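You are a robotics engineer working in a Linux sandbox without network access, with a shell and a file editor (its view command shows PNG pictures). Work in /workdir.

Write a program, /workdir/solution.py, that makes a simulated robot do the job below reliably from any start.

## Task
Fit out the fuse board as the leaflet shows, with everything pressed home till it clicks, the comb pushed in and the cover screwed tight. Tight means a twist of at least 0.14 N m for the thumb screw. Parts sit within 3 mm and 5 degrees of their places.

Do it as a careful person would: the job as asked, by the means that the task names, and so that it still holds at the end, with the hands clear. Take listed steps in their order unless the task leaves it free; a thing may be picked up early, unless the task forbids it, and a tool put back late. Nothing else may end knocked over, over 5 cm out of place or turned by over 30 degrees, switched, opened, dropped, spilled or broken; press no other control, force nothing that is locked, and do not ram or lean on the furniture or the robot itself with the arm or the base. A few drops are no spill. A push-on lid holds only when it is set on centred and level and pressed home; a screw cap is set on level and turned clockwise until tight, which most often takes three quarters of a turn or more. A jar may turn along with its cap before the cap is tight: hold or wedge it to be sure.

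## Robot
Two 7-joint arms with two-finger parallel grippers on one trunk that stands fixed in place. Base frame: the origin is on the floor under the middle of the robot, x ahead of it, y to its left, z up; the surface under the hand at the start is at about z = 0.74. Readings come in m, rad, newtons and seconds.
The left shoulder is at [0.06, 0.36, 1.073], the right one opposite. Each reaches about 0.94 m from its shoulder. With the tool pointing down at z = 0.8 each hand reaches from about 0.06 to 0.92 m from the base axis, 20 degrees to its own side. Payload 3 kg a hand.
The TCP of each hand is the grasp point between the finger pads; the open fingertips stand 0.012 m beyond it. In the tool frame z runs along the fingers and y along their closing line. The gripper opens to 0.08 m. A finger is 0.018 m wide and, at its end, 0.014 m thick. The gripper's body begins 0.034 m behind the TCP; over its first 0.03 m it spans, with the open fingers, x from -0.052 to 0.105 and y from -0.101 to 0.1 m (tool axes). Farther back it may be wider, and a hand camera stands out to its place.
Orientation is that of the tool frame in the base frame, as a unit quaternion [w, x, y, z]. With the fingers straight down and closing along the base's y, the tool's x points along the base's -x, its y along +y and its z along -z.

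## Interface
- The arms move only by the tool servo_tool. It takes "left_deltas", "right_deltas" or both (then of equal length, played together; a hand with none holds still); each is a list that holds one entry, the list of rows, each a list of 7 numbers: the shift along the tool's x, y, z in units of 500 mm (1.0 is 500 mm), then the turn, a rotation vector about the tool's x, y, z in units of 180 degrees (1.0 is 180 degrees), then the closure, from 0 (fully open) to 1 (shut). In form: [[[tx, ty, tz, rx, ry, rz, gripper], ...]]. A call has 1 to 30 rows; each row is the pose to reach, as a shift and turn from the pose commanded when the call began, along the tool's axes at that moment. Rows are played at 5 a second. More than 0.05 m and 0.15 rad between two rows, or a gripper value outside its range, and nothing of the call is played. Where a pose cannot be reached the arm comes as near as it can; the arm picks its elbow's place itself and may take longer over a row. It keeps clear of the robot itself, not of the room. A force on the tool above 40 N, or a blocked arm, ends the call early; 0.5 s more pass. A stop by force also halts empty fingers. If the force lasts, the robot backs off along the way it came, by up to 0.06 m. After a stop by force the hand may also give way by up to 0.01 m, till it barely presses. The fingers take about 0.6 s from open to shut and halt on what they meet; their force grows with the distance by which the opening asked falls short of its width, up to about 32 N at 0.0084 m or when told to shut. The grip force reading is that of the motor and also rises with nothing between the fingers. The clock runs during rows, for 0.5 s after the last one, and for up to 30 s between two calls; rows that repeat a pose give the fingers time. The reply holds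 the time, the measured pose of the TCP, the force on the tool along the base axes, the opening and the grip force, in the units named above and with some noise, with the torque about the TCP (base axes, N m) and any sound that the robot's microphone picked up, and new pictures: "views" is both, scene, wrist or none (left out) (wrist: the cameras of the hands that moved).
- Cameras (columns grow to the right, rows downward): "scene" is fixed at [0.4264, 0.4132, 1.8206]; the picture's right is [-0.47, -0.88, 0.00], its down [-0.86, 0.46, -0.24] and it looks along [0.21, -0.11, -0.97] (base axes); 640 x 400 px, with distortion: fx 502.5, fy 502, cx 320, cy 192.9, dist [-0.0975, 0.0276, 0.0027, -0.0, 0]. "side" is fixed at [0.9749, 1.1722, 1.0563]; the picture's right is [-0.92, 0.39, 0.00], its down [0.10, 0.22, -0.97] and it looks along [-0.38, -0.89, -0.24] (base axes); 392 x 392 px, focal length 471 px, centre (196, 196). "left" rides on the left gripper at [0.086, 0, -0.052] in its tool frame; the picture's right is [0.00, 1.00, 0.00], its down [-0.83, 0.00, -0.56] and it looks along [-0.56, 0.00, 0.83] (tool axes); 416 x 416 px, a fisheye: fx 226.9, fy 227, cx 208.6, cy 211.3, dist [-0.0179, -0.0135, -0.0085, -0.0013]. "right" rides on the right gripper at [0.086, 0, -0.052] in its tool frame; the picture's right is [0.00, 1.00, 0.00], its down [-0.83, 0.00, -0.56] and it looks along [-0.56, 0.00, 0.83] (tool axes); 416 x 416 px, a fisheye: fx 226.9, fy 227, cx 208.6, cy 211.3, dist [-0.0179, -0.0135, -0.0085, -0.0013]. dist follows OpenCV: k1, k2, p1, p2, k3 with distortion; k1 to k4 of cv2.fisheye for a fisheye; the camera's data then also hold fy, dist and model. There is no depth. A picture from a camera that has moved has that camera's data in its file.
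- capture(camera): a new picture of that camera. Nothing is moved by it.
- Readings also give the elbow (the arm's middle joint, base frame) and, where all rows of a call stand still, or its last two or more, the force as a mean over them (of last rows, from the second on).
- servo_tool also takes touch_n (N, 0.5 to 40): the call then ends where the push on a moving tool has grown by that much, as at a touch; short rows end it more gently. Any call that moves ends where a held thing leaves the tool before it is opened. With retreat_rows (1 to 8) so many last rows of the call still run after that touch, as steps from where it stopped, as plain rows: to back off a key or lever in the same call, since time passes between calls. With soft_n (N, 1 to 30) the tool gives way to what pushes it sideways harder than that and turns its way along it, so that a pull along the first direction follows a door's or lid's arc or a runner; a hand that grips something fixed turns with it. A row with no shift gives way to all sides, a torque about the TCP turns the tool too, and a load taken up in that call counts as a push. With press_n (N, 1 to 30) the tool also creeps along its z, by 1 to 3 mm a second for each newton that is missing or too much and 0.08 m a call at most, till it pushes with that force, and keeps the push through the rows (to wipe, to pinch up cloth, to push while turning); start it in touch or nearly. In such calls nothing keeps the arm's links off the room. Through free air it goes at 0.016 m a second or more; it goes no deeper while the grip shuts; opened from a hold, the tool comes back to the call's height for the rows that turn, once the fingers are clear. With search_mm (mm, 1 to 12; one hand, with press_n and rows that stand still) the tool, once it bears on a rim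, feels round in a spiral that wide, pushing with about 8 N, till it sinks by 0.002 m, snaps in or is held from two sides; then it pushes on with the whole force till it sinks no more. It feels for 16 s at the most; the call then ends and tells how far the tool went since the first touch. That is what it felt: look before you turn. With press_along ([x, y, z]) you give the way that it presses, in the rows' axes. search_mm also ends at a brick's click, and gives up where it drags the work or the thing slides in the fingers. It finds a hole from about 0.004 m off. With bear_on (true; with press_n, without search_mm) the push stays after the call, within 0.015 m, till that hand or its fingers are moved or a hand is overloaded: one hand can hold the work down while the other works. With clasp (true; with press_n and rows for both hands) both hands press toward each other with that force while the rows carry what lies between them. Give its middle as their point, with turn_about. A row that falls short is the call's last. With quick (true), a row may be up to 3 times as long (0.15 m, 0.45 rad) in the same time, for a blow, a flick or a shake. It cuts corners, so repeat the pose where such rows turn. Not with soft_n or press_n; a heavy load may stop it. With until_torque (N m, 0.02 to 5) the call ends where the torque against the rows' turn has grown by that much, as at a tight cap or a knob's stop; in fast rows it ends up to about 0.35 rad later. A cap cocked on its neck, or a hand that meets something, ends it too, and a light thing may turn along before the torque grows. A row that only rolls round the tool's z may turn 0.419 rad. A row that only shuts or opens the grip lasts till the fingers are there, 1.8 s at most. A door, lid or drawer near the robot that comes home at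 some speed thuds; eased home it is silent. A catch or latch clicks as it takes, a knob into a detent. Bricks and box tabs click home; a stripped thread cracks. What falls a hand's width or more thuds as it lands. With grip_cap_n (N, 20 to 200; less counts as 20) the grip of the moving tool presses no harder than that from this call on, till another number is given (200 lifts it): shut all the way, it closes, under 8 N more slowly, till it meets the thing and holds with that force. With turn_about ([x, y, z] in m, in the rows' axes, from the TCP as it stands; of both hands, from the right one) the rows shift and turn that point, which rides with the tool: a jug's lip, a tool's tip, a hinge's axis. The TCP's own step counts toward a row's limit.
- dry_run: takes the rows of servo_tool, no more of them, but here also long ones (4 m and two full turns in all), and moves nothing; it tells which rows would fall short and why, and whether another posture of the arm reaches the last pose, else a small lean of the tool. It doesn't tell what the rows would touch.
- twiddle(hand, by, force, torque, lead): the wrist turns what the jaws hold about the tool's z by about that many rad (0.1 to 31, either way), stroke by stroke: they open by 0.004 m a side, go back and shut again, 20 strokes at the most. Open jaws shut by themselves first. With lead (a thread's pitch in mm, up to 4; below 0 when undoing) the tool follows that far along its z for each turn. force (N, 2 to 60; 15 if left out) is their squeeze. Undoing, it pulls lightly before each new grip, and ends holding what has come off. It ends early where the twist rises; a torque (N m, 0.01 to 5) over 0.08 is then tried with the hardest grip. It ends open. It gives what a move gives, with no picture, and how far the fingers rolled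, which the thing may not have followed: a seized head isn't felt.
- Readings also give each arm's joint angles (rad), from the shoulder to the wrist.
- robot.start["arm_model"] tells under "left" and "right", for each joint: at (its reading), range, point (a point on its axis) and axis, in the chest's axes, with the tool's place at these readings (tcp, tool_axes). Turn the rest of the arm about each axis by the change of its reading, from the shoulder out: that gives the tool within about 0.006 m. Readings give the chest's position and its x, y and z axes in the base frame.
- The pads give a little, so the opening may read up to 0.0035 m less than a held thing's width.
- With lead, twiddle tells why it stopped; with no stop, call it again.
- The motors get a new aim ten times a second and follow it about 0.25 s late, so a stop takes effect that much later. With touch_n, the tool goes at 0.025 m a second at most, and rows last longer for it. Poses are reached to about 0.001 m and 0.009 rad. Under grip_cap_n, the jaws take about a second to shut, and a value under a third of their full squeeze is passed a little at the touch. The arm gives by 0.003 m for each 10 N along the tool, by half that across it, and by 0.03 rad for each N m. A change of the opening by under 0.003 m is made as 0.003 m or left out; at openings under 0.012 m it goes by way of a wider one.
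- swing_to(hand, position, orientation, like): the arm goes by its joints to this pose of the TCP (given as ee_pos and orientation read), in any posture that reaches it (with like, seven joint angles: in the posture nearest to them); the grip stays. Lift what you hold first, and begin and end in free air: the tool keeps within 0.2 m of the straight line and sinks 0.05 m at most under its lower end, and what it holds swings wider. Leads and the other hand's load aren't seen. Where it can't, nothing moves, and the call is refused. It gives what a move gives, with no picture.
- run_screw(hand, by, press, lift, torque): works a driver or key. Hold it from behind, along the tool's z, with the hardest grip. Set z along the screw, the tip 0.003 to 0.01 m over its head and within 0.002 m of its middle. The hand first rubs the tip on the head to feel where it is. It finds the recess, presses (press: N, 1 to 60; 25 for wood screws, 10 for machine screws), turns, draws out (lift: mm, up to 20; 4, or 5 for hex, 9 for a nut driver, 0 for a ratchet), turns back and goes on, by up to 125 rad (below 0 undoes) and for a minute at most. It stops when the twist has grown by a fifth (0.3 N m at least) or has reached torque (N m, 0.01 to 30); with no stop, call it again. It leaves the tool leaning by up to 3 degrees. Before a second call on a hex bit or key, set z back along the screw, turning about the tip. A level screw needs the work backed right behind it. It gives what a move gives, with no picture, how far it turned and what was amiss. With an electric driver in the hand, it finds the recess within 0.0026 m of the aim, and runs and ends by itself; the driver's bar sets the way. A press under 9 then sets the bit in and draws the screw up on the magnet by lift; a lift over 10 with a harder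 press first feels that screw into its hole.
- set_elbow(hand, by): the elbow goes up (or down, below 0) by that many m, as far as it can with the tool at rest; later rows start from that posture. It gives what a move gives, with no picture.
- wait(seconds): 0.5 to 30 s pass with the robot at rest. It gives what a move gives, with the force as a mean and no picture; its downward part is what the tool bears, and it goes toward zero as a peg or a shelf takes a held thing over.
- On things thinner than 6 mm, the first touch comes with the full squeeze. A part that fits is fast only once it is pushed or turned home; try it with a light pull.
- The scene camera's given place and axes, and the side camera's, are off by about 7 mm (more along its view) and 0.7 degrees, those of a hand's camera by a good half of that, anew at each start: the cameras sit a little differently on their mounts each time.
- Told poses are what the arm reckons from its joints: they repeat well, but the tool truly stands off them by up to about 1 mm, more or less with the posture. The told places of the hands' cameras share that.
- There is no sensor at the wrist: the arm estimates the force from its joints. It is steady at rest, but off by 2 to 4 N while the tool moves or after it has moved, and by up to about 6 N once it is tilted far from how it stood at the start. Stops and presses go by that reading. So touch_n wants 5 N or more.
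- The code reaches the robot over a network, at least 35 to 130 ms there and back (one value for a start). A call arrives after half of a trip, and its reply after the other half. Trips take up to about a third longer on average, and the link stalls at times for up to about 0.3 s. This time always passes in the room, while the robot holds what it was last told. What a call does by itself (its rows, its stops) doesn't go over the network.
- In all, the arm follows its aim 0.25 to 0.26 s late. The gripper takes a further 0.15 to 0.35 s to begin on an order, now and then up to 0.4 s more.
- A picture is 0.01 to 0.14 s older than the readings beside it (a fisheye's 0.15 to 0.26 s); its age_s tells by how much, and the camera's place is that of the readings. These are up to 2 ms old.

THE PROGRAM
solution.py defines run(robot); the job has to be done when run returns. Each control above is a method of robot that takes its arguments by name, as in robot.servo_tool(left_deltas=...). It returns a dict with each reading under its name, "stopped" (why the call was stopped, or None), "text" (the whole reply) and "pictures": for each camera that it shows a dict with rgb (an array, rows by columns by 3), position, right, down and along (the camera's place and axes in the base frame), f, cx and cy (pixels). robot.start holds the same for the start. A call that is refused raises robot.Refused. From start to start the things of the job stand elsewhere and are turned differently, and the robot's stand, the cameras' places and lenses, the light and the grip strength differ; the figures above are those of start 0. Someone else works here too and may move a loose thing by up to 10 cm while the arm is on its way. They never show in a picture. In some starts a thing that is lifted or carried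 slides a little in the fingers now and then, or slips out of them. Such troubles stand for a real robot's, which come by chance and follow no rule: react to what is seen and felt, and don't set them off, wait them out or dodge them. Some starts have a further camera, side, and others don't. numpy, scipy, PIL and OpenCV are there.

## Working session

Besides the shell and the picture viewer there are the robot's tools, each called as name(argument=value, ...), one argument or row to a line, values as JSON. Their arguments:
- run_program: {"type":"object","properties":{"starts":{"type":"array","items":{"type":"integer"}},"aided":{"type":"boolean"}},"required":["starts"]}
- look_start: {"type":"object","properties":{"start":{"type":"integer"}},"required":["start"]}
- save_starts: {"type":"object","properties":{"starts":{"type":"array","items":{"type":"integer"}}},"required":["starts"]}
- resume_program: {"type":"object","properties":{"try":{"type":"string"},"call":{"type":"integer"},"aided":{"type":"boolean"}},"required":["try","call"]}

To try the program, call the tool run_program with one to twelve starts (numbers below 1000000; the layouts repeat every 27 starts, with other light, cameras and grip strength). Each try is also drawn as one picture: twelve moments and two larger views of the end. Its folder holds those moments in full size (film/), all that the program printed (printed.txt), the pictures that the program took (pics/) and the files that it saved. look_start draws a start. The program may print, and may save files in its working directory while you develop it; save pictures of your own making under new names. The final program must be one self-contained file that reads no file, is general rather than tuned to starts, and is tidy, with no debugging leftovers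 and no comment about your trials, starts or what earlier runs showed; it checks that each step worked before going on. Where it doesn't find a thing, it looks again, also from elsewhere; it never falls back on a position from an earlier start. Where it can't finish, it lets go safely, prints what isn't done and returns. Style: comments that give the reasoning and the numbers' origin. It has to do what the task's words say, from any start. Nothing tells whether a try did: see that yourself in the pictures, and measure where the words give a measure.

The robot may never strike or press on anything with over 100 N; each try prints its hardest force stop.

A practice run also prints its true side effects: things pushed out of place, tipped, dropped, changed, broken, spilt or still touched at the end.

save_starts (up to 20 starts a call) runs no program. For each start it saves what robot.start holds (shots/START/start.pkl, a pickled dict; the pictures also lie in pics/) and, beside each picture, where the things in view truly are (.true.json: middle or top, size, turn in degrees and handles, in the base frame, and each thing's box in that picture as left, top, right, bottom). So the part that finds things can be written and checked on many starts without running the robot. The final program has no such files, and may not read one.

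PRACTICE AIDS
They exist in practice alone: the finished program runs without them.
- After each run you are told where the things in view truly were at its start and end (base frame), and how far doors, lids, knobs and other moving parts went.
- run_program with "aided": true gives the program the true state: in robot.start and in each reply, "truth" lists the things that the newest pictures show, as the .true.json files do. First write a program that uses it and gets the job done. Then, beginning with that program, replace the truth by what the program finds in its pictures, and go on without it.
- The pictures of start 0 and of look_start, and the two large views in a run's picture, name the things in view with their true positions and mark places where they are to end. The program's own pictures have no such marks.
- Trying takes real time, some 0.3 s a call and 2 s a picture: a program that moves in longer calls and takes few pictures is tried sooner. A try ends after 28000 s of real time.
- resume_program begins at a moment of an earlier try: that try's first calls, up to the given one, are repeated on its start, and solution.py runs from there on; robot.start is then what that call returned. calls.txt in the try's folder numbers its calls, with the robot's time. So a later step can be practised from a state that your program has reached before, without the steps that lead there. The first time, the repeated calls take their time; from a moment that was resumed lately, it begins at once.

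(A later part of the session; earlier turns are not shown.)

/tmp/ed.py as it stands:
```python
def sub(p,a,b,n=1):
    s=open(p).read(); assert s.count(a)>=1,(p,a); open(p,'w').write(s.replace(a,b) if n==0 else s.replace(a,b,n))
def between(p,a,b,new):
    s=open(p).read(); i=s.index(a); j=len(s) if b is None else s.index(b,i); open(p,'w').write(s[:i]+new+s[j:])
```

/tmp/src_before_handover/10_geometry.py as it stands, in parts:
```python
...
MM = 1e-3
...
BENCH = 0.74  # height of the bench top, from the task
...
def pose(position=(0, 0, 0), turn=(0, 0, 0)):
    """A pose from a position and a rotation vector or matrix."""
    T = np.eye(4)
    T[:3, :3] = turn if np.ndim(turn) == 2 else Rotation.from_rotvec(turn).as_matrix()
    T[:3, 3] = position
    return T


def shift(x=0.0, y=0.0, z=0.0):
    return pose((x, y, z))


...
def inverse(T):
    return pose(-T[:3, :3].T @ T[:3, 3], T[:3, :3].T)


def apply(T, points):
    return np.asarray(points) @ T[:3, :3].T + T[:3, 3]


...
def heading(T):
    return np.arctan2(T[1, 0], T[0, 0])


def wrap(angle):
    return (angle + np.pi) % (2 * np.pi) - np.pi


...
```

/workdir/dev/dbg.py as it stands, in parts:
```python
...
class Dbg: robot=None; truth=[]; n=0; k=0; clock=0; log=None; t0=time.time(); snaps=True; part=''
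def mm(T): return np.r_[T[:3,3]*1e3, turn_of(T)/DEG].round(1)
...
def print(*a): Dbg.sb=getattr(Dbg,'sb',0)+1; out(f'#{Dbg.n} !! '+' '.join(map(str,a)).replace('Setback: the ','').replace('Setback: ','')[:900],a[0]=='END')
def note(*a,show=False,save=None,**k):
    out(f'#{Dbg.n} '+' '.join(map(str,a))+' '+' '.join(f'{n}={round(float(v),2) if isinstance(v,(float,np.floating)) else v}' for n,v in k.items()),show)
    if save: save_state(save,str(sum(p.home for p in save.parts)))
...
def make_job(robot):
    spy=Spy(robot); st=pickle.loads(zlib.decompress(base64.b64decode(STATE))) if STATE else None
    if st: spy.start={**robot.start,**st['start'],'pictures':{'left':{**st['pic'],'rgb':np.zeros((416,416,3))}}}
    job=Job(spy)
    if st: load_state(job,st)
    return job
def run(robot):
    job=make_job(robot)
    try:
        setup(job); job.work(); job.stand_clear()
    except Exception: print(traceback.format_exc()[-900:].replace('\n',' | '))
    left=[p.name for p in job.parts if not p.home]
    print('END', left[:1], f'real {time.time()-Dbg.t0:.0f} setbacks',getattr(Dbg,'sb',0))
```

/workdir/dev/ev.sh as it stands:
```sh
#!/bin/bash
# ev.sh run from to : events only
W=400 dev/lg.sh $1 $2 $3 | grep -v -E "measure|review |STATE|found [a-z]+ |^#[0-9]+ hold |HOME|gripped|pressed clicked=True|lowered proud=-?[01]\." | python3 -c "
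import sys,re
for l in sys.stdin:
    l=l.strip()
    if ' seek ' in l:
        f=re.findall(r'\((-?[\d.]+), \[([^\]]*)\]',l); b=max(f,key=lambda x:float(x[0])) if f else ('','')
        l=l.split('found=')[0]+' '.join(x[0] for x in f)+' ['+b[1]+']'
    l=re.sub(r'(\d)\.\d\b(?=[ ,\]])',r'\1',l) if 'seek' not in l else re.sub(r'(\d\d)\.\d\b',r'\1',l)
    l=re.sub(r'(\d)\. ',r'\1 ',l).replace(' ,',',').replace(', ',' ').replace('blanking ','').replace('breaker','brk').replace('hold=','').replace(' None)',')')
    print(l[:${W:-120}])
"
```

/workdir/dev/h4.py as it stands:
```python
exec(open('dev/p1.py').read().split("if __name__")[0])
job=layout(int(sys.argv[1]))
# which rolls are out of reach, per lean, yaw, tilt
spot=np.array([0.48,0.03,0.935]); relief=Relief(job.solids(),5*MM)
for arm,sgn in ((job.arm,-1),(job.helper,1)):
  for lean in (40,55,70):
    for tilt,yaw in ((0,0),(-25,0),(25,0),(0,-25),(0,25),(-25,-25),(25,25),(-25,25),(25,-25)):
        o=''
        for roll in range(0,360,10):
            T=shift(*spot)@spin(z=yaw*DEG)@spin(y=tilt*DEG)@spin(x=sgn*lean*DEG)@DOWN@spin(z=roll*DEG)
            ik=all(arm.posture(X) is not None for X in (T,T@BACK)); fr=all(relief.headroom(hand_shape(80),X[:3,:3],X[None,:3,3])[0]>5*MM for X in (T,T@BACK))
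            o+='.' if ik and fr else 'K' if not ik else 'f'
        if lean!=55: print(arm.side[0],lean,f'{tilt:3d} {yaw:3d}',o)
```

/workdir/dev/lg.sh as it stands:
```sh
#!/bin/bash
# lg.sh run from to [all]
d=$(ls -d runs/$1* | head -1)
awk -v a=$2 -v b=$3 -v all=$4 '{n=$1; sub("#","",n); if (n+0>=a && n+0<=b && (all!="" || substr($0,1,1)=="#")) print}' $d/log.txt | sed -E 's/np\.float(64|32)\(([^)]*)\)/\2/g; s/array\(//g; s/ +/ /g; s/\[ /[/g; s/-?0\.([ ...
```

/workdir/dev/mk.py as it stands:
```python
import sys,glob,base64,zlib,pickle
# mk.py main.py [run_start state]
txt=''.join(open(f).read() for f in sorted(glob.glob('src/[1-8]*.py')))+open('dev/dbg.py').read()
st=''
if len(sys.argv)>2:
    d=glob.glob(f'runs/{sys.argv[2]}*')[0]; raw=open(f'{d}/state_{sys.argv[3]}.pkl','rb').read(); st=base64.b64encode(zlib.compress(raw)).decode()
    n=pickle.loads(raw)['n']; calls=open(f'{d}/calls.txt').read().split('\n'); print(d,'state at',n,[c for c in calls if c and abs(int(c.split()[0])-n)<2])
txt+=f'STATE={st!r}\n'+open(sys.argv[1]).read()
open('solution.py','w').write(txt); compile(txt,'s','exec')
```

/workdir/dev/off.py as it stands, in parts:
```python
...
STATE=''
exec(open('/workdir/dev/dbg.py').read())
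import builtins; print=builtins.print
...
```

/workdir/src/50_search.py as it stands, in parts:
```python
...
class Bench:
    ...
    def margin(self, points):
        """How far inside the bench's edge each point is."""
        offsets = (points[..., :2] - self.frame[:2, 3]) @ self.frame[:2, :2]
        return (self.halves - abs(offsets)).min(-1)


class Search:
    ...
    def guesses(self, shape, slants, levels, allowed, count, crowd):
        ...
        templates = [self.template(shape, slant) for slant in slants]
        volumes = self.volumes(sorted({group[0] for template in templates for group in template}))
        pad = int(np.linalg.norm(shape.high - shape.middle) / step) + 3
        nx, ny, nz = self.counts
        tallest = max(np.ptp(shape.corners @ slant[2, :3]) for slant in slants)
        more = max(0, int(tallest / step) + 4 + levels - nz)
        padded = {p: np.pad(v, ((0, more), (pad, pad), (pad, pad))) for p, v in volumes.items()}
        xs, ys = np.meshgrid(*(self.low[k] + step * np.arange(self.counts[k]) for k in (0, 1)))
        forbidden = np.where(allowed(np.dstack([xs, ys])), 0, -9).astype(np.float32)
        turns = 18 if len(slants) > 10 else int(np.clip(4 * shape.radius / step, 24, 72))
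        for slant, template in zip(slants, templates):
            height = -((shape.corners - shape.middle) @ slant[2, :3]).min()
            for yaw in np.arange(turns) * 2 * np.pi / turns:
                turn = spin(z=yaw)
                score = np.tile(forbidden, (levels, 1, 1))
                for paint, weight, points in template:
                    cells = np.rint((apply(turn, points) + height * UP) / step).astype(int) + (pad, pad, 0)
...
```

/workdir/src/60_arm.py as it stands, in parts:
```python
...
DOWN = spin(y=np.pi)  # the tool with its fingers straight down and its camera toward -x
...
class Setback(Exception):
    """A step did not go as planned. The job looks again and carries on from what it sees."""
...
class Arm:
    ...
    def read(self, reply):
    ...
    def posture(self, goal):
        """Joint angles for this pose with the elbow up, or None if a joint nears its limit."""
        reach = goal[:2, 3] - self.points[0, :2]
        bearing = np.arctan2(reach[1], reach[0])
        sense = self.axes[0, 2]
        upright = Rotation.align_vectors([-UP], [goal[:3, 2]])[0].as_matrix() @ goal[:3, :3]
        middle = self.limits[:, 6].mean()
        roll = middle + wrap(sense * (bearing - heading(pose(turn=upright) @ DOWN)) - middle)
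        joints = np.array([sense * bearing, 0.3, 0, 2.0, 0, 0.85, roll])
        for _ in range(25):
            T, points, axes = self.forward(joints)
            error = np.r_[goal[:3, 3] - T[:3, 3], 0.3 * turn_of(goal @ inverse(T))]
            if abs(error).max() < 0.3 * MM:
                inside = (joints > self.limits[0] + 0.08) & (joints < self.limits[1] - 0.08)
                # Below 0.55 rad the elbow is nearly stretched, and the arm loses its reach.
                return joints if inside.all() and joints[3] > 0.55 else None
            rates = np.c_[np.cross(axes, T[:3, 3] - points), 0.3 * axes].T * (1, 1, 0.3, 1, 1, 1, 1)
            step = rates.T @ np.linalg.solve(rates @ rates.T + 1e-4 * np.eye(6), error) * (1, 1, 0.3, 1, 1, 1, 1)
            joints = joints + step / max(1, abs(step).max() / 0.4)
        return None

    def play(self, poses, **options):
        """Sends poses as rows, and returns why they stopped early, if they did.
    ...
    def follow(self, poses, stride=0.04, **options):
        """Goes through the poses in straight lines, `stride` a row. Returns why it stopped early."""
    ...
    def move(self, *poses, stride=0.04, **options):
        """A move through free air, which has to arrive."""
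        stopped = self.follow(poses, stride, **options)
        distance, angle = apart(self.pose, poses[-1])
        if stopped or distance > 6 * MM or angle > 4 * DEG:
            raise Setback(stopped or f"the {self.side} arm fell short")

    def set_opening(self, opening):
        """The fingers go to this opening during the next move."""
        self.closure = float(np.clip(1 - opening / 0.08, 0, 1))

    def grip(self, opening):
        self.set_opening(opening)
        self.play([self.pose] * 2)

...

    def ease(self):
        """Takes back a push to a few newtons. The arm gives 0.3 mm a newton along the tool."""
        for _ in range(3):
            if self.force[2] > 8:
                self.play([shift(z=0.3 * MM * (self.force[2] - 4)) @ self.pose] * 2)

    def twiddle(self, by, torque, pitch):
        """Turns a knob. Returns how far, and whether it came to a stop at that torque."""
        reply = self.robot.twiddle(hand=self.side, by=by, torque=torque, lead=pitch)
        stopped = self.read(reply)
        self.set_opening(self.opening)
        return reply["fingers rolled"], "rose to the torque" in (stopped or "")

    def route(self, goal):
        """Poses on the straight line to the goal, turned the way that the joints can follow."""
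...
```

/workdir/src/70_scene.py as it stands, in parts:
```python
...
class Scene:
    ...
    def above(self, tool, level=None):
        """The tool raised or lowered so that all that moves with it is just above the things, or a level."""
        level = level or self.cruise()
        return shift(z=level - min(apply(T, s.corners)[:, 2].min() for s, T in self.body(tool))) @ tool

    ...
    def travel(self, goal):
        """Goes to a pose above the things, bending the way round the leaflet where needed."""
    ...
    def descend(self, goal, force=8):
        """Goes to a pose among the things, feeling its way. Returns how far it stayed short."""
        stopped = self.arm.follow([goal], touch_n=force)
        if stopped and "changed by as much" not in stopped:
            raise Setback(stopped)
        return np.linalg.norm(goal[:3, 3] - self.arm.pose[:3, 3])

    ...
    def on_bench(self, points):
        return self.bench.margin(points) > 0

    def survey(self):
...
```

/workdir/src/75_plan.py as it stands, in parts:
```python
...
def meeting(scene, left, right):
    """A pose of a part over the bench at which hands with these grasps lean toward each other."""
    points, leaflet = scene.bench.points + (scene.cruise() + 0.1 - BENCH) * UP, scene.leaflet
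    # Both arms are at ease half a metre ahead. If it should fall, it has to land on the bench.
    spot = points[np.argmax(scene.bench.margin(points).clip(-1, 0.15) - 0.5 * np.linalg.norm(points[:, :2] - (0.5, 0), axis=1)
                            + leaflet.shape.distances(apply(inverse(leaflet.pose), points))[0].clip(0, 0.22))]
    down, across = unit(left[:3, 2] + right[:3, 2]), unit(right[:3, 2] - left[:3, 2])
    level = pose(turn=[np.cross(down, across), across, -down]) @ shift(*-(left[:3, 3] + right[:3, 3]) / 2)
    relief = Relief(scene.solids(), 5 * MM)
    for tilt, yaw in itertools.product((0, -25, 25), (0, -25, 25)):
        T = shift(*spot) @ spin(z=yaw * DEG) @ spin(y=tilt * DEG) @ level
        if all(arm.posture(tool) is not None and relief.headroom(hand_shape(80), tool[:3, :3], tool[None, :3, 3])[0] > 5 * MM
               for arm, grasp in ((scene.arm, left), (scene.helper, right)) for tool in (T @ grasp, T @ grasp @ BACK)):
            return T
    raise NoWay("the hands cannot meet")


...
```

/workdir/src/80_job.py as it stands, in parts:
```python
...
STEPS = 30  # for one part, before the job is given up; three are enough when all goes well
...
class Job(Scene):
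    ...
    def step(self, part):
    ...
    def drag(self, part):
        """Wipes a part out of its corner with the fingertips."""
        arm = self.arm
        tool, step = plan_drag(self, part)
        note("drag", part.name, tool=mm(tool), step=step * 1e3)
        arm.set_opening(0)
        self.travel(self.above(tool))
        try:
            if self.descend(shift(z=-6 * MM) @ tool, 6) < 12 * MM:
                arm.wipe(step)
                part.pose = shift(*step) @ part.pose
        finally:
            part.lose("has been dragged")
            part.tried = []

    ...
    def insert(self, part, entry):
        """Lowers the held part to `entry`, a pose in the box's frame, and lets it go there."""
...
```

```bash
cd /workdir; cat > /tmp/e4.py <<'E'
exec(open('/tmp/ed.py').read())
a='src/60_arm.py'
sub(a,'''        middle = self.limits[:, 6].mean()
        roll = middle + wrap(sense * (bearing - heading(pose(turn=upright) @ DOWN)) - middle)
        joints = np.array([sense * bearing, 0.3, 0, 2.0, 0, 0.85, roll])
''','''        joints = np.array([sense * bearing, 0.3, 0, 2.0, 0, 0.85, sense * (bearing - heading(pose(turn=upright) @ DOWN))])
''')
sub(a,'''                inside = (joints >''','''                middle = self.limits[:, 6].mean()
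                joints[6] = middle + wrap(joints[6] - middle)
                inside = (joints >''')
sub('src/75_plan.py',"itertools.product((0, -25, 25), (0, -25, 25))","itertools.product((0, 15, -15, 30, -30), (0, -25, 25))")
E
python /tmp/e4.py; export OMP_NUM_THREADS=1 OPENBLAS_NUM_THREADS=1; python dev/h4.py 3 | awk 'NR%9<6 && NR%9>0'; (timeout 560 python dev/h3.py 0 0 2 4 > /tmp/h2a.txt 2>&1 &) ; timeout 560 python dev/h3.py 3 8 12 14 2>&1 | grep -c NOWAY; sleep 25; grep -c NOWAY /tmp/h2a.txt; wc -l /tmp/h2a.txt
```

```text
l 40   0   0 ..................KKKKK.............
l 40 -25   0 .............KKKKKKK................
l 40  25   0 ....................KKKKK...........
l 40   0 -25 .................KKKKK..............
l 40   0  25 ..................KKKKKKKK..........
l 70   0   0 ...............KKKKK................
l 70 -25   0 ............KKKKK...................
l 70  25   0 ..................KKKK..............
l 70   0 -25 ................KKKK................
l 70   0  25 ..............KKKKK.................
r 40   0   0 .............KKKKK..................
r 40 -25   0 .................KKKKKKK............
r 40  25   0 ............KKKK....................
r 40   0 -25 ...........KKKKKKK..................
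r 40   0  25 ...............KKKK.................
r 70   0   0 .................KKKKK..............
r 70 -25   0 ....................KKKKK...........
r 70  25   0 ...............KKKK.................
r 70   0 -25 ..................KKKKK.............
r 70   0  25 .................KKKK...............
0
0
9 /tmp/h2a.txt
```

```bash
cd /workdir; W=150 dev/ev.sh 024_start15 190 330 | head -30; echo; grep -n "plug 11" runs/024_start10/log.txt | cut -c1-120 | tail -8
```

```text
#192 !! part has slipped out of the fingers
#199 seek residual current switch 0.93 -0.01 1.41 1.41 [720 250 746 0.3 0.1 -134]
#199 plan residual current switch (0 [0 0 65 180 0 0]) 59)
#217 plan yellow brk 5 (1 [3 0 65 180 0 0 ]) 59)
#225 DROP yellow brk 5 share=0.36 box=[223 -75 95 ]
#226 !! dropped on purpose
#233 seek yellow brk 5 0.46 -0.26 0.6 0.62 0.64 [680 42 852 111 -108 89]
#233 plan yellow brk 5 None
#233 drag yellow brk 5 tool=[694 23 884 0 180 0 ] step=[-37 15 0 ]
#233 !! a pose is out of reach
#233 plan yellow brk 5 None
#233 drag yellow brk 5 tool=[694 23 884 0 180 0 ] step=[-28 28 0 ]
#233 !! a pose is out of reach
#233 plan yellow brk 5 None
#233 drag yellow brk 5 tool=[694 23 884 0 180 0 ] step=[-40 0 0]
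#233 !! a pose is out of reach
#233 plan yellow brk 5 None
#233 drag yellow brk 5 tool=[694 23 884 0 180 0 ] step=[-37 15 0 ]
#233 !! a pose is out of reach
#233 plan yellow brk 5 None
#233 drag yellow brk 5 tool=[694 23 884 0 180 0 ] step=[-28 28 0 ]
#233 !! a pose is out of reach
#233 plan yellow brk 5 None
#233 drag yellow brk 5 tool=[694 23 884 0 180 0 ] step=[-40 0 0]
#233 !! a pose is out of reach
#233 plan yellow brk 5 None
#233 drag yellow brk 5 tool=[694 23 884 0 180 0 ] step=[-37 15 0 ]
#233 !! a pose is out of reach
#233 plan yellow brk 5 None
#233 drag yellow brk 5 tool=[694 23 884 0 180 0 ] step=[-37 15 0 ]

713:#576 plan blanking plug 11 hold=(1.8, array([  0.,   0.,  18., 180.,   0.,   0.]), 66, None)
715:#578 measure blanking plug 11 merit=1.42 edges=0.68 moved=[-0.8 -0.1 -0.  -0.   0.   0. ]
717:#580 measure blanking plug 11 merit=1.23 edges=0.63 moved=[ 0.3  0.2 -0.  -0.   0.  -0.3]
723:#585 hold blanking plug 11 merit=1.01 edges=0.52 drift=1.02 moved=[ 0.9  0.4 -0.4 -0.   0.1  0.1]
726:#587 hold blanking plug 11 merit=1.0 edges=0.6 drift=0.57 moved=[-0.1  0.2  0.3 -0.   0.1  0.1]
740:#597 measure blanking plug 11 merit=0.82 edges=0.56 moved=[-1.   0.3 -0.   0.  -0.   0.1]
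741:#597 confirm blanking plug 11 offset=[-1.   0.3  1.   0.  -0.   0.1]
748:#601 HOME blanking plug 11 
```

```bash
cd /workdir; W=170 dev/lg.sh 024_start10 586 601 all; W=170 dev/lg.sh 024_start15 218 228 all; ls runs/024_start15 | grep -E "fit_0233|review"; python - <<'E'
import sys,glob; sys.path.insert(0,'dev')
import cv2,numpy as np
fs=sorted(glob.glob('runs/024_start15/fit_0233*'))[:4]
ims=[cv2.resize(cv2.imread(f),(500,500)) for f in fs]
cv2.imwrite('/tmp/a.png',np.hstack(ims))
E
```

```text
 586 servo l t1329 touch_n=8 p[650.3 188.5 825.4] f[-0.6 -0.4 0.5] o50.8 
#587 hold blanking plug 11 m1.0 e0.6 drift=0.57 [-0.1 0.2 0.3 0 0.1 0.1]
#587 measure box m0.83 e0.48 [-0.2 0.1 0 0 0 0 ]
 588 servo l t1332 touch_n=8 p[651.8 190.7 825.6] f[-0.4 0 -0.4] o50.8 
 589 servo l t1333 touch_n=6 p[652.7 190.5 817.9] f[-0.3 0 0 ] o50.8 ['row 2 : TOUCH;']
#589 lowered proud=-0.71 entry=[0 0 1. 0 0 0] at=[-0.4 0.2 -0.6 -0.3 0 -0.1]
 590 servo l t1335 press_n=30 p[653.5 190.1 817.6] f[-3.6 1.1 24.5] o50.8 
 591 servo l t1337 p[653.2 190.2 817.6] f[3.3 -0.6 15.7] o50.8 
#591 pressed clicked=False
 592 servo l t1338 p[653. 190.1 817.7] f[-1.5 0 0.4] o56.7 
 593 servo l t1340 p[648.6 191.4 837. ] f[0.3 1.1 -1.4] o56.7 
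 594 servo l t1341 p[648.8 191.3 847.8] f[-0.7 0.1 -0.5] o56.7 
 595 servo l t1346 p[651.2 189.4 846.5] f[0.3 -0.4 -0.3] o9.5 
 596 servo l t1348 p[651.1 189.9 847. ] f[-0.3 -0.4 0.8] o9.5 
#597 measure box m1.2 e0.58 [0.1 -0.3 0 0 0 0.2]
#597 measure blanking plug 11 m0.82 e0.56 [-1. 0.3 0 0 0 0.1]
#597 confirm blanking plug 11 offset=[-1. 0.3 1. 0 0 0.1]
 598 servo l t1351 touch_n=6 p[650.9 189.5 828.6] f[-0.1 -0.4 0.7] o9.5 ['row 2 : TOUCH;']
#598 touch tool=[0 -0.1 -0.1 0 0.1 0.2]
 599 servo l t1353 press_n=30 p[651.8 189.2 828.4] f[-3.2 1. 25.4] o10.1 
 600 servo l t1354 p[650.6 189.5 828.7] f[1.6 -0.4 14.3] o9.5 
#600 fingertips proud=0.19
 601 servo l t1356 p[647.9 190.9 838.2] f[-0.2 0.2 -0.6] o9.5 
#601 HOME blanking plug 11 
#601 STATE 15 real=1586.62
 218 servo l t467 p[403.4 82.2 847.4] f[0.4 0.9 -0.3] o58.9 
#219 measure yellow breaker 5 m1.11 e0.71 [-0.1 0.3 0 0 0 -0.2]
 220 servo l t469 touch_n=8 p[403.5 82.4 830.3] f[-0.3 0.7 0.4] o58.9 
#221 measure yellow breaker 5 m1.04 e0.66 [0.1 0.1 0 0 0 0 ]
 222 servo l t472 touch_n=8 p[404.1 82.8 805.4] f[-2. 1. 1.2] o58.9 
 223 servo l t474 p[404. 82.8 805.4] f[-1.8 1.3 1.5] o44.6 
#223 gripped opening=44.6 width=44.85 off=[0.4 0 0.1 0.1 -0.1 -0.3]
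 224 servo l t476 p[403.8 82.7 900.9] f[-0.2 0.9 -1.6] o44.6 
 225 servo l t477 p[502.1 136.4 900.4] f[-1.1 -0.4 1.4] o64.5 
#225 DROP yellow breaker 5 share=0.36 box=[223.9 -75.1 95. ]
 226 servo l t479 p[501.7 136.2 900.2] f[-1.6 -0.6 1.3] o0.0 ['heard: thud, thud']
#226 !! dropped on purpose
 227 servo l t484 p[523.7 145.2 900.7] f[-1.8 -0.4 -0.1] o0.0 
 228 servo l t488 p[540.8 152.2 899.5] f[-1.6 0.4 -0.4] o0.0 
fit_0233_064.jpg
fit_0233_065.jpg
fit_0233_066.jpg
review_0074.pkl
review_0199.pkl
review_0233.pkl
```

View /tmp/a.png

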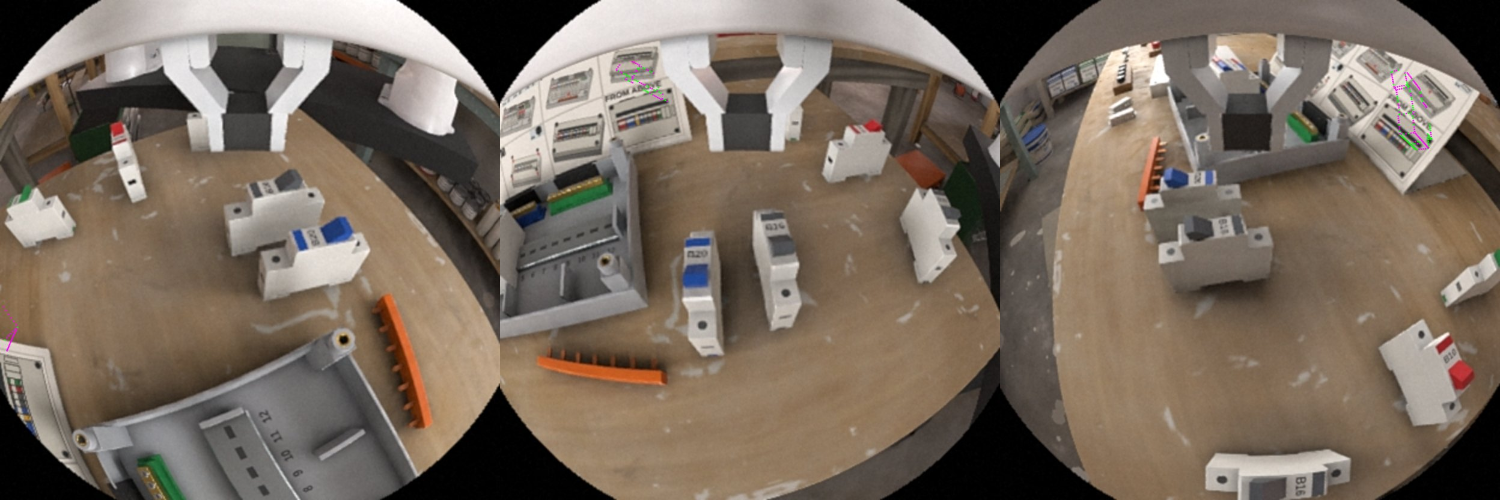

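```bash
cd /workdir; for d in runs/02[0-4]_*; do [ -f $d/log.txt ] && awk -v d=$(basename $d) '/plan blanking/{on=1} /plan thumb|plan cover/{on=0} on && /gripped|lowered|pressed|fingertips|snap|touch tool|press_n/{print d, $0}' $d/log.txt; done | sed -E 's/np\.float64//g; s/ +/ /g; s/entry=\[[^]]*\]//; s/off=.*//' | cut -c1-140 | head -60
```

```text
020_start2 #333 gripped opening=44.1 width=44.5 
020_start2 #342 lowered offset=[ 0.3 0.2 0.9 0.3 -0.1 0.1] short=3.94 direct=True
020_start2 343 servo l t577 {'press_n': 28, 'soft_n': 2} p[612.5 207.4 819.7] f[-3.4 0. 23.2] o44.1 ['heard: snap']
020_start2 #343 pressed offset=[-0. 0.7 -0.4 -0.1 0.1 0.2] heard=heard: snap
020_start2 344 servo l t579 {'press_n': 2, 'soft_n': 2} p[610.9 207.8 819.6] f[ 2.6 -2.4 4.6] o44.1 
020_start2 #353 gripped opening=44.1 width=44.5 
020_start2 #361 lowered offset=[-0.7 0.5 0.4 0.1 -0. 0.3] short=3.55 direct=True
020_start2 362 servo l t609 {'press_n': 28, 'soft_n': 2} p[597.5 198.9 819.1] f[-1.6 -0.1 23.9] o44.1 ['heard: snap']
020_start2 #362 pressed offset=[-0.5 0.8 -1. 0.2 -0.4 0.3] heard=heard: snap
020_start2 363 servo l t611 {'press_n': 2, 'soft_n': 2} p[596.8 198.9 819.8] f[ 2. -1.8 4.2] o44.1 
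023_start19 #342 gripped opening=47.8 width=44.5 
023_start19 #356 gripped opening=44.3 width=44.5 
023_start19 #363 lowered proud=3.78  at=[ 0.5 0.4 3.8 0.1 0.2 -179.8]
023_start19 365 servo l t665 press_n=8 search_mm=2.5 p[619.8 195.2 819.9] f[-2.1 1. 7.6] o44.3 ['the left tool went since the first touch: [
023_start19 366 servo l t668 press_n=2 p[620.1 195.1 819.9] f[-1.3 2.7 1.8] o44.3 
023_start19 367 servo l t670 press_n=30 p[621.2 194.3 819.6] f[-5.1 2.8 25.5] o44.3 
023_start19 368 servo l t687 press_n=8 search_mm=2 p[622.3 195.2 819.6] f[-1. 1.4 7.7] o44.3 ['the left tool went since the first touch: [0.
023_start19 369 servo l t689 press_n=30 p[622.1 196. 819.3] f[-3.4 2.8 26.4] o44.3 
023_start19 #369 pressed clicked=False
023_start19 370 servo l t691 press_n=2 p[621.2 195.3 821.8] f[ 1.6 -0.5 6.2] o44.3 
023_start19 #388 gripped opening=44.3 width=44.5 
023_start19 #395 lowered proud=0.49  at=[ 0.2 0.1 0.5 0.2 0. -179.7]
023_start19 396 servo l t739 press_n=30 p[620.4 194.7 820.1] f[-1.1 1. 24.4] o44.3 ['heard: snap']
023_start19 #396 pressed clicked=True
023_start19 397 servo l t742 press_n=2 p[618.5 195.7 819.9] f[ 2.3 -0.6 5. ] o44.3 
023_start19 #407 gripped opening=48.1 width=44.5 
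023_start19 #423 gripped opening=51.0 width=44.5 
023_start19 #437 gripped opening=44.3 width=44.5 
023_start19 #445 lowered proud=-0.13  at=[-0.1 0.5 -0. -0.1 0.4 0.3]
023_start19 446 servo l t837 press_n=30 p[606.3 183.8 819.9] f[-4.1 2. 25.7] o44.3 ['heard: snap']
023_start19 #446 pressed clicked=True
023_start19 447 servo l t839 press_n=2 p[605. 184.3 819.8] f[1.1 0.1 4.6] o44.3 
023_start5 #312 gripped opening=44.1 width=44.5 
023_start5 #319 lowered proud=4.26  at=[ -0.8 0.1 4.3 -0. 0. 179.9]
023_start5 321 servo l t580 press_n=8 search_mm=2.5 p[625.4 190.8 819.7] f[-1.2 0.7 8.2] o44.1 ['the left tool went since the first touch: [
023_start5 322 servo l t582 press_n=2 p[625.4 190.8 819.7] f[ 0.3 -0.1 2. ] o44.1 
023_start5 323 servo l t584 press_n=30 p[625.7 190.7 819.5] f[-3.1 1. 25.6] o44.1 
023_start5 324 servo l t595 press_n=8 search_mm=2 p[626.8 190.6 819.7] f[-0.1 1.1 8.9] o44.1 ['the left tool went since the first touch: [0.
023_start5 325 servo l t597 press_n=30 p[628.2 190.9 819.4] f[-3.1 1.9 24.2] o44.1 ['stops so far: 1, the hardest at 41 N', 'row 8 : the for
023_start5 #325 pressed clicked=False
023_start5 326 servo l t599 press_n=2 p[628.1 190.6 819.3] f[-1. 1.7 2. ] o44.1 ['stops so far: 1, the hardest at 41 N']
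023_start5 #343 gripped opening=17.1 width=17.1 
023_start5 #357 gripped opening=51.0 width=44.5 
023_start5 #371 gripped opening=44.1 width=44.5 
023_start5 #404 gripped opening=44.1 width=51.6 
023_start5 #418 gripped opening=44.1 width=44.5 
023_start5 #432 gripped opening=48.0 width=44.5 
023_start5 #448 gripped opening=44.1 width=44.5 
023_start5 #456 lowered proud=0.33  at=[-0. 0.6 0.4 -0.2 0.2 -0.2]
023_start5 457 servo l t877 press_n=30 p[627.7 188.5 820. ] f[-2.2 1.7 25.8] o44.1 ['heard: snap', 'stops so far: 2, the hardest at 41 N']
023_start5 #457 pressed clicked=True
023_start5 458 servo l t880 press_n=2 p[626.4 188.9 820.2] f[ 2.4 -0.2 4.8] o44.1 ['stops so far: 2, the hardest at 41 N']
023_start5 #479 gripped opening=48.0 width=44.5 
023_start5 #497 gripped opening=44.1 width=44.5 
023_start5 #505 lowered proud=0.22  at=[ 0.7 0.5 0.3 -0.3 -0. 0. ]
023_start5 506 servo l t978 press_n=30 p[614.4 175.6 819.9] f[-3.2 1.3 24.7] o44.1 ['heard: snap', 'stops so far: 2, the hardest at 41 N']
023_start5 #506 pressed clicked=True
023_start5 507 servo l t980 press_n=2 p[613.3 176.2 820. ] f[ 3.3 -1.1 5.2] o44.1 ['stops so far: 2, the hardest at 41 N']
023_start6 #321 gripped opening=44.0 width=44.5 
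023_start6 #329 lowered proud=-0.2  at=[ 0.8 0.6 -0. 0.4 0.6 179.9]
```

```bash
cd /workdir; cat > dev/h5.py <<'E'
def run(robot):
    job=make_job(robot); l=job.arm
    T=shift(0.47,-0.17,0.80)@DOWN
    job.helper.move(shift(0.36,-0.5,1.07)@DOWN)
    l.set_opening(0); l.move(*l.route(shift(z=0.2)@T)); l.move(T); l.follow([shift(z=-0.06)@T],touch_n=6)
    def show(r): builtins.print({k:np.round(v,4).tolist() for k,v in r.items() if k.startswith('left') and ('force' in k or 'pos' in k)})
    rows=lambda n,z=0:[[[0,0,z/0.5,0,0,0,1]]*n]
    r=robot.servo_tool(left_deltas=rows(8),press_n=30,soft_n=2); show(r); builtins.print(r['text'][:600])
    show(robot.wait(seconds=0.5))
    show(robot.servo_tool(left_deltas=rows(2,-0.006))); show(robot.wait(seconds=0.5))
    show(robot.servo_tool(left_deltas=rows(2,-0.002))); show(robot.wait(seconds=0.5))
    r=robot.capture(camera='left'); builtins.print(list(r), r['text'][:300])
    robot.servo_tool(left_deltas=rows(2,-0.04))
E
python dev/mk.py dev/h5.py
```

```text
(no output)
```

run_program(
  starts=[0],
)

```text
start 0: the program ran to its end; ended at 22 s after 12 calls; force stops 0; side effects: none; picture: runs/026_start0/film.png
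truly, at the start (base frame, m): fuse board box middle [0.682, 0.244, 0.771], turned -140.0 degrees; comb busbar middle [0.517, 0.317, 0.748], turned -125.0 degrees; cable entry plate middle [0.564, 0.456, 0.753], turned -135.0 degrees; cable entry plate middle [0.584, 0.407, 0.753], turned -134.0 degrees; fuse board cover middle [0.914, 0.468, 0.763], turned -132.0 degrees; red main switch middle [0.603, -0.042, 0.778], turned -117.0 degrees; blue residual current switch middle [0.571, 0.091, 0.778], turned -140.0 degrees; yellow twenty-five amp breaker middle [0.425, 0.068, 0.778], turned -129.0 degrees; blue twenty amp breaker middle [0.502, 0.18, 0.778], turned -132.0 degrees; grey sixteen amp breaker middle [0.389, -0.031, 0.778], turned -149.0 degrees; grey sixteen amp breaker middle [0.473, 0.157, 0.778], turned -135.0 degrees; red ten amp breaker middle [0.515, 0.044, 0.778], turned -134.0 degrees; green six amp breaker middle [0.51, -0.071, 0.778], turned -169.0 degrees; blue neutral bar middle [0.379, 0.27, 0.752], turned -134.0 degrees; green earth bar middle [0.318, 0.084, 0.752], turned -106.0 degrees; blanking plug middle [0.67, 0.487, 0.748], turned -116.0 degrees
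truly, at the end (base frame, m): fuse board box middle [0.682, 0.244, 0.771], turned -140.0 degrees; comb busbar middle [0.517, 0.317, 0.748], turned -125.0 degrees; cable entry plate middle [0.564, 0.456, 0.753], turned -135.0 degrees; cable entry plate middle [0.584, 0.407, 0.753], turned -134.0 degrees; fuse board cover middle [0.914, 0.468, 0.763], turned -132.0 degrees; red main switch middle [0.603, -0.042, 0.778], turned -117.0 degrees; blue residual current switch middle [0.571, 0.091, 0.778], turned -140.0 degrees; yellow twenty-five amp breaker middle [0.425, 0.068, 0.778], turned -129.0 degrees; blue twenty amp breaker middle [0.502, 0.18, 0.778], turned -132.0 degrees; grey sixteen amp breaker middle [0.389, -0.031, 0.778], turned -149.0 degrees; grey sixteen amp breaker middle [0.473, 0.157, 0.778], turned -135.0 degrees; red ten amp breaker middle [0.515, 0.044, 0.778], turned -134.0 degrees; green six amp breaker middle [0.51, -0.071, 0.778], turned -169.0 degrees; blue neutral bar middle [0.379, 0.27, 0.752], turned -134.0 degrees; green earth bar middle [0.318, 0.084, 0.752], turned -106.0 degrees; blanking plug middle [0.67, 0.487, 0.748], turned -116.0 degrees
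{'left_ee_pos': [0.4699, -0.17, 0.7523], 'left_force': [-0.1, -0.4, 28.1], 'left_mean force': [-2.89, 3.23, 24.84], 'left_finger_force': 24.8}
clock: 15.1
left_ee_pos: [0.4699, -0.17, 0.7523]
left_orientation: [0.0, 0.003, 1.0, -0.001]
left_force: [-0.1, -0.4, 28.1]
left_mean force: [-2.89, 3.23, 24.84]
left_ft_torque: [0.03, 0.02, -0.18]
left_opening: 0.0
left_finger_force: 24.8
left_joint angles: [0.517, 0.915, 0.438, 1.649, -0.546, 0.702, 1.225]
left_elbow: [0.3, 0.183, 1.2069]
right_ee_pos: [0.3595, -0.4997, 1.0701]
right_orientation: [0.0, 0.0, 1.0, 0.0]
right_force: [-0.1, -0.2, -1.5]
right_mean force: [0.12, -0.28, -1.5]
right_ft_torque: [-0.1, 0.26, -0.16]
right_opening: 0.08
right_finger_force: 0.0
right_joint angles: [-0.03
{'left_ee_pos': [0.4699, -0.17, 0.7523], 'left_force': [-0.2, -0.3, 28.2], 'left_mean force': [-0.14, -0.29, 28.15], 'left_finger_force': 24.3}
{'left_ee_pos': [0.4699, -0.17, 0.7524], 'left_force': [3.7, -5.7, 15.3], 'left_finger_force': 24.6}
{'left_ee_pos': [0.4699, -0.17, 0.7524], 'left_force': [3.8, -5.7, 15.3], 'left_mean force': [3.82, -5.72, 15.32], 'left_finger_force': 24.8}
{'left_ee_pos': [0.4699, -0.1699, 0.7524], 'left_force': [5.1, -7.5, 11.1], 'left_finger_force': 25.2}
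{'left_ee_pos': [0.4699, -0.1699, 0.7524], 'left_force': [5.1, -7.4, 11.1], 'left_mean force': [5.13, -7.42, 11.16], 'left_finger_force': 25.3}
['stopped', 'text', 'taken', 'pictures'] taken
```

```bash
cd /workdir; W=175 dev/lg.sh 024_start20 64 100 all | grep -v -E "^ [0-9]+ servo l t[0-9]+ p.*o[0-9.]+ $|review " | cut -c1-200 | head -24
```

```text
#64 seek neutral bar found=[(0.88, [760.2, 166.1, 762.5, -169.5, -60.6, 0.0]), (-0.1, [734.1, 217.2, 836.8, 1.0, -0.9, -164.4]), (1.1, [759.3, 168.4, 767.4, -57.8, 170.3, -2.6
#71 seek blanking plug 11 found=[(0.92, [684.4, 473.8, 757.0, -168.2, -64.1, -0.0]), (0.66, [692.6, 475.6, 740.4, 1.0, -1.6, 40.3]), (1.07, [691.2, 479.8, 753.9, 113.8, 42.3, 
#71 plan neutral bar hold=None
#71 drag neutral bar tool=[723.9 148.6 780.1 0 180 0 ] step=[-18.5 -7.7 0 ]
 73 servo l t199 touch_n=6 p[725.3 148.2 780.3] f[-0.8 0.9 0.2] o0.0 ['row 3 : TOUCH;']
 74 servo l t202 press_n=6 p[724. 147.3 780.4] f[0.3 0.6 0.3] o0.0 ['stops so far: 1, the hardest at 40 N', 'row 11 : the force on the tool passed its limit at 40 N (the readi
 75 servo l t203 p[724.3 147.6 846.8] f[-0.4 0.3 -1.4] o0.0 ['stops so far: 1, the hardest at 40 N']
 76 servo l t208 p[765.8 172. 888.9] f[0.9 0.3 -1.7] o0.0 ['stops so far: 1, the hardest at 40 N']
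 77 servo l t210 p[776.8 178.2 900.3] f[1.3 0.9 -0.2] o0.0 ['stops so far: 1, the hardest at 40 N']
 79 servo l t214 p[717.1 192.4 900.1] f[1.2 0.3 -1.3] o0.0 ['stops so far: 1, the hardest at 40 N']
 81 servo l t232 p[703.7 144.3 899.7] f[-0.3 0.9 -0.4] o0.0 ['stops so far: 1, the hardest at 40 N']
#82 seek neutral bar found=[(0.99, [760.7, 164.6, 762.5, -60.5, 169.5, 0.0]), (0.86, [757.5, 169.0, 769.1, -66.6, 165.3, 5.5]), (1.04, [759.3, 166.3, 766.5, -58.4, 169.8, -2.7
#82 plan neutral bar hold=None
#82 drag neutral bar tool=[724.3 145.9 778.9 0 180 0 ] step=[-7.7 18.5 0 ]
 83 servo l t244 p[724.7 146.2 847.2] f[0.1 -0.4 0.3] o0.0 ['stops so far: 1, the hardest at 40 N']
 84 servo l t248 touch_n=6 p[724.5 145.9 780.1] f[-0.1 2.2 1.6] o0.0 ['stops so far: 1, the hardest at 40 N', 'row 3 : TOUCH;']
 85 servo l t253 press_n=6 p[718. 163.8 780.4] f[-0.3 -0.4 7.5] o0.1 ['stops so far: 1, the hardest at 40 N']
 86 servo l t255 p[716.9 164.7 843.3] f[0.8 -0.7 -0.7] o0.0 ['stops so far: 1, the hardest at 40 N']
 87 servo l t259 p[773.8 201. 891.1] f[-0.2 0.8 -1. ] o0.0 ['stops so far: 1, the hardest at 40 N']
 88 servo l t261 p[783.4 207.5 899.7] f[0.2 1.3 0.1] o0.0 ['stops so far: 1, the hardest at 40 N']
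 90 servo l t264 p[731.4 218.6 900.2] f[0.6 0.8 -0.4] o0.0 ['stops so far: 1, the hardest at 40 N']
 92 servo l t268 p[717.7 164. 899.7] f[1. 0.9 -0.4] o0.0 ['stops so far: 1, the hardest at 40 N']
#93 seek neutral bar found=[(0.86, [761.4, 168.2, 762.5, -59.6, 169.9, -0.0]), (0.17, [750.1, 188.6, 772.2, 63.5, -167.8, 3.2]), (1.04, [759.5, 169.9, 766.1, -60.4, 165.9, -3.
#93 plan neutral bar hold=None
```

```bash
cd /workdir; cat > /tmp/e5.py <<'E'
exec(open('/tmp/ed.py').read())
a='src/60_arm.py'
between(a,"    def ease(self):","    def twiddle(",'''    def ease(self):
        """Takes back most of a push, so that the hand does not lunge. The arm gives 0.3 mm a newton."""
        self.play([shift(z=0.3 * MM * max(self.force[2] - 4, 0)) @ self.pose] * 2)

''')
sub('src/70_scene.py','''        return self.bench.margin(points) > 0
''','''        """Whether points are over the bench. The leaflet is left out, as it shows pictures of the parts."""
        local = apply(inverse(self.leaflet.pose), points)
        return (self.bench.margin(points) > 0) & ((local[..., 1] < 15 * MM) | (abs(local[..., 0]) > self.leaflet.shape.high[0]))
''')
sub('src/50_search.py',"allowed(np.dstack([xs, ys]))","allowed(np.dstack([xs, ys, np.full_like(xs, BENCH)]))")
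sub('src/80_job.py','''        self.travel(self.above(tool))
        try:
            if self.descend(shift(z=-6''','''        try:
            self.travel(self.above(tool))
            if self.descend(shift(z=-6''')
E
python /tmp/e5.py; cat > dev/m6.py <<'E'
GROUPS=[range(0,6),range(6,13),range(13,20)]
def setup(job):
    global STEPS; STEPS=16
    def tighten(screw): note('skip tighten')
    job.tighten=tighten
    seed=int(abs(np.array(job.robot.start['left_ee_pos'])@[1e4,1e5,1e6]))+SALT
    rng=np.random.default_rng(seed); group=GROUPS[seed%3] if GROUP is None else GROUP
    todo=set(rng.permutation(list(group))[:COUNT].tolist()); note('GROUP',sorted(todo))
    if CUT: del job.parts[max(todo)+1:max(todo)+1]; job.last=max(todo)
    arm=job.arm; move=arm.move; step=job.step
    def stepping(part):
        if CUT and job.parts.index(part)>job.last: raise KeyboardInterrupt
        step(part)
    job.step=stepping
    def dropping(*poses,**k):
        part=job.held
        if part and job.parts.index(part) in todo and len(poses)>3:
            todo.discard(job.parts.index(part))
            share=0 if rng.uniform()<0.2 else min(1,rng.uniform(0.3,1.3))
            way=list(poses[:int(len(poses)*share)]) or [arm.pose]
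            servo=job.robot.servo_tool
            def opening(left_deltas):
                rows=left_deltas[0]
                if len(rows)<20 or rows[-1]==rows[-2]:
                    rows=rows+[list(rows[-1])]
                    for row in rows[-3:]: row[6]=max(0,1-(arm.opening+0.02)/0.08)
                return servo(left_deltas=[rows])
            job.robot.servo_tool=opening
            try: arm.follow(way)
            finally: del job.robot.servo_tool
            note('DROP',part.name,share=share,box=mm(inverse(job.box.pose)@arm.pose@job.in_hand)[:3])
            arm.grip(0); raise Setback('dropped on purpose')
        return move(*poses,**k)
    arm.move=dropping
GROUP=range(0,6); COUNT=6; CUT=True; SALT=0
E
python - <<'E'
exec(open('/tmp/ed.py').read())
sub('/workdir/dev/dbg.py',"    except Exception: print(","    except KeyboardInterrupt: print('END','cut OK',f'real {time.time()-Dbg.t0:.0f} setbacks',getattr(Dbg,'sb',0)); return\n    except Exception: print(")
E
python dev/mk.py dev/m6.py
```

```text
(no output)
```

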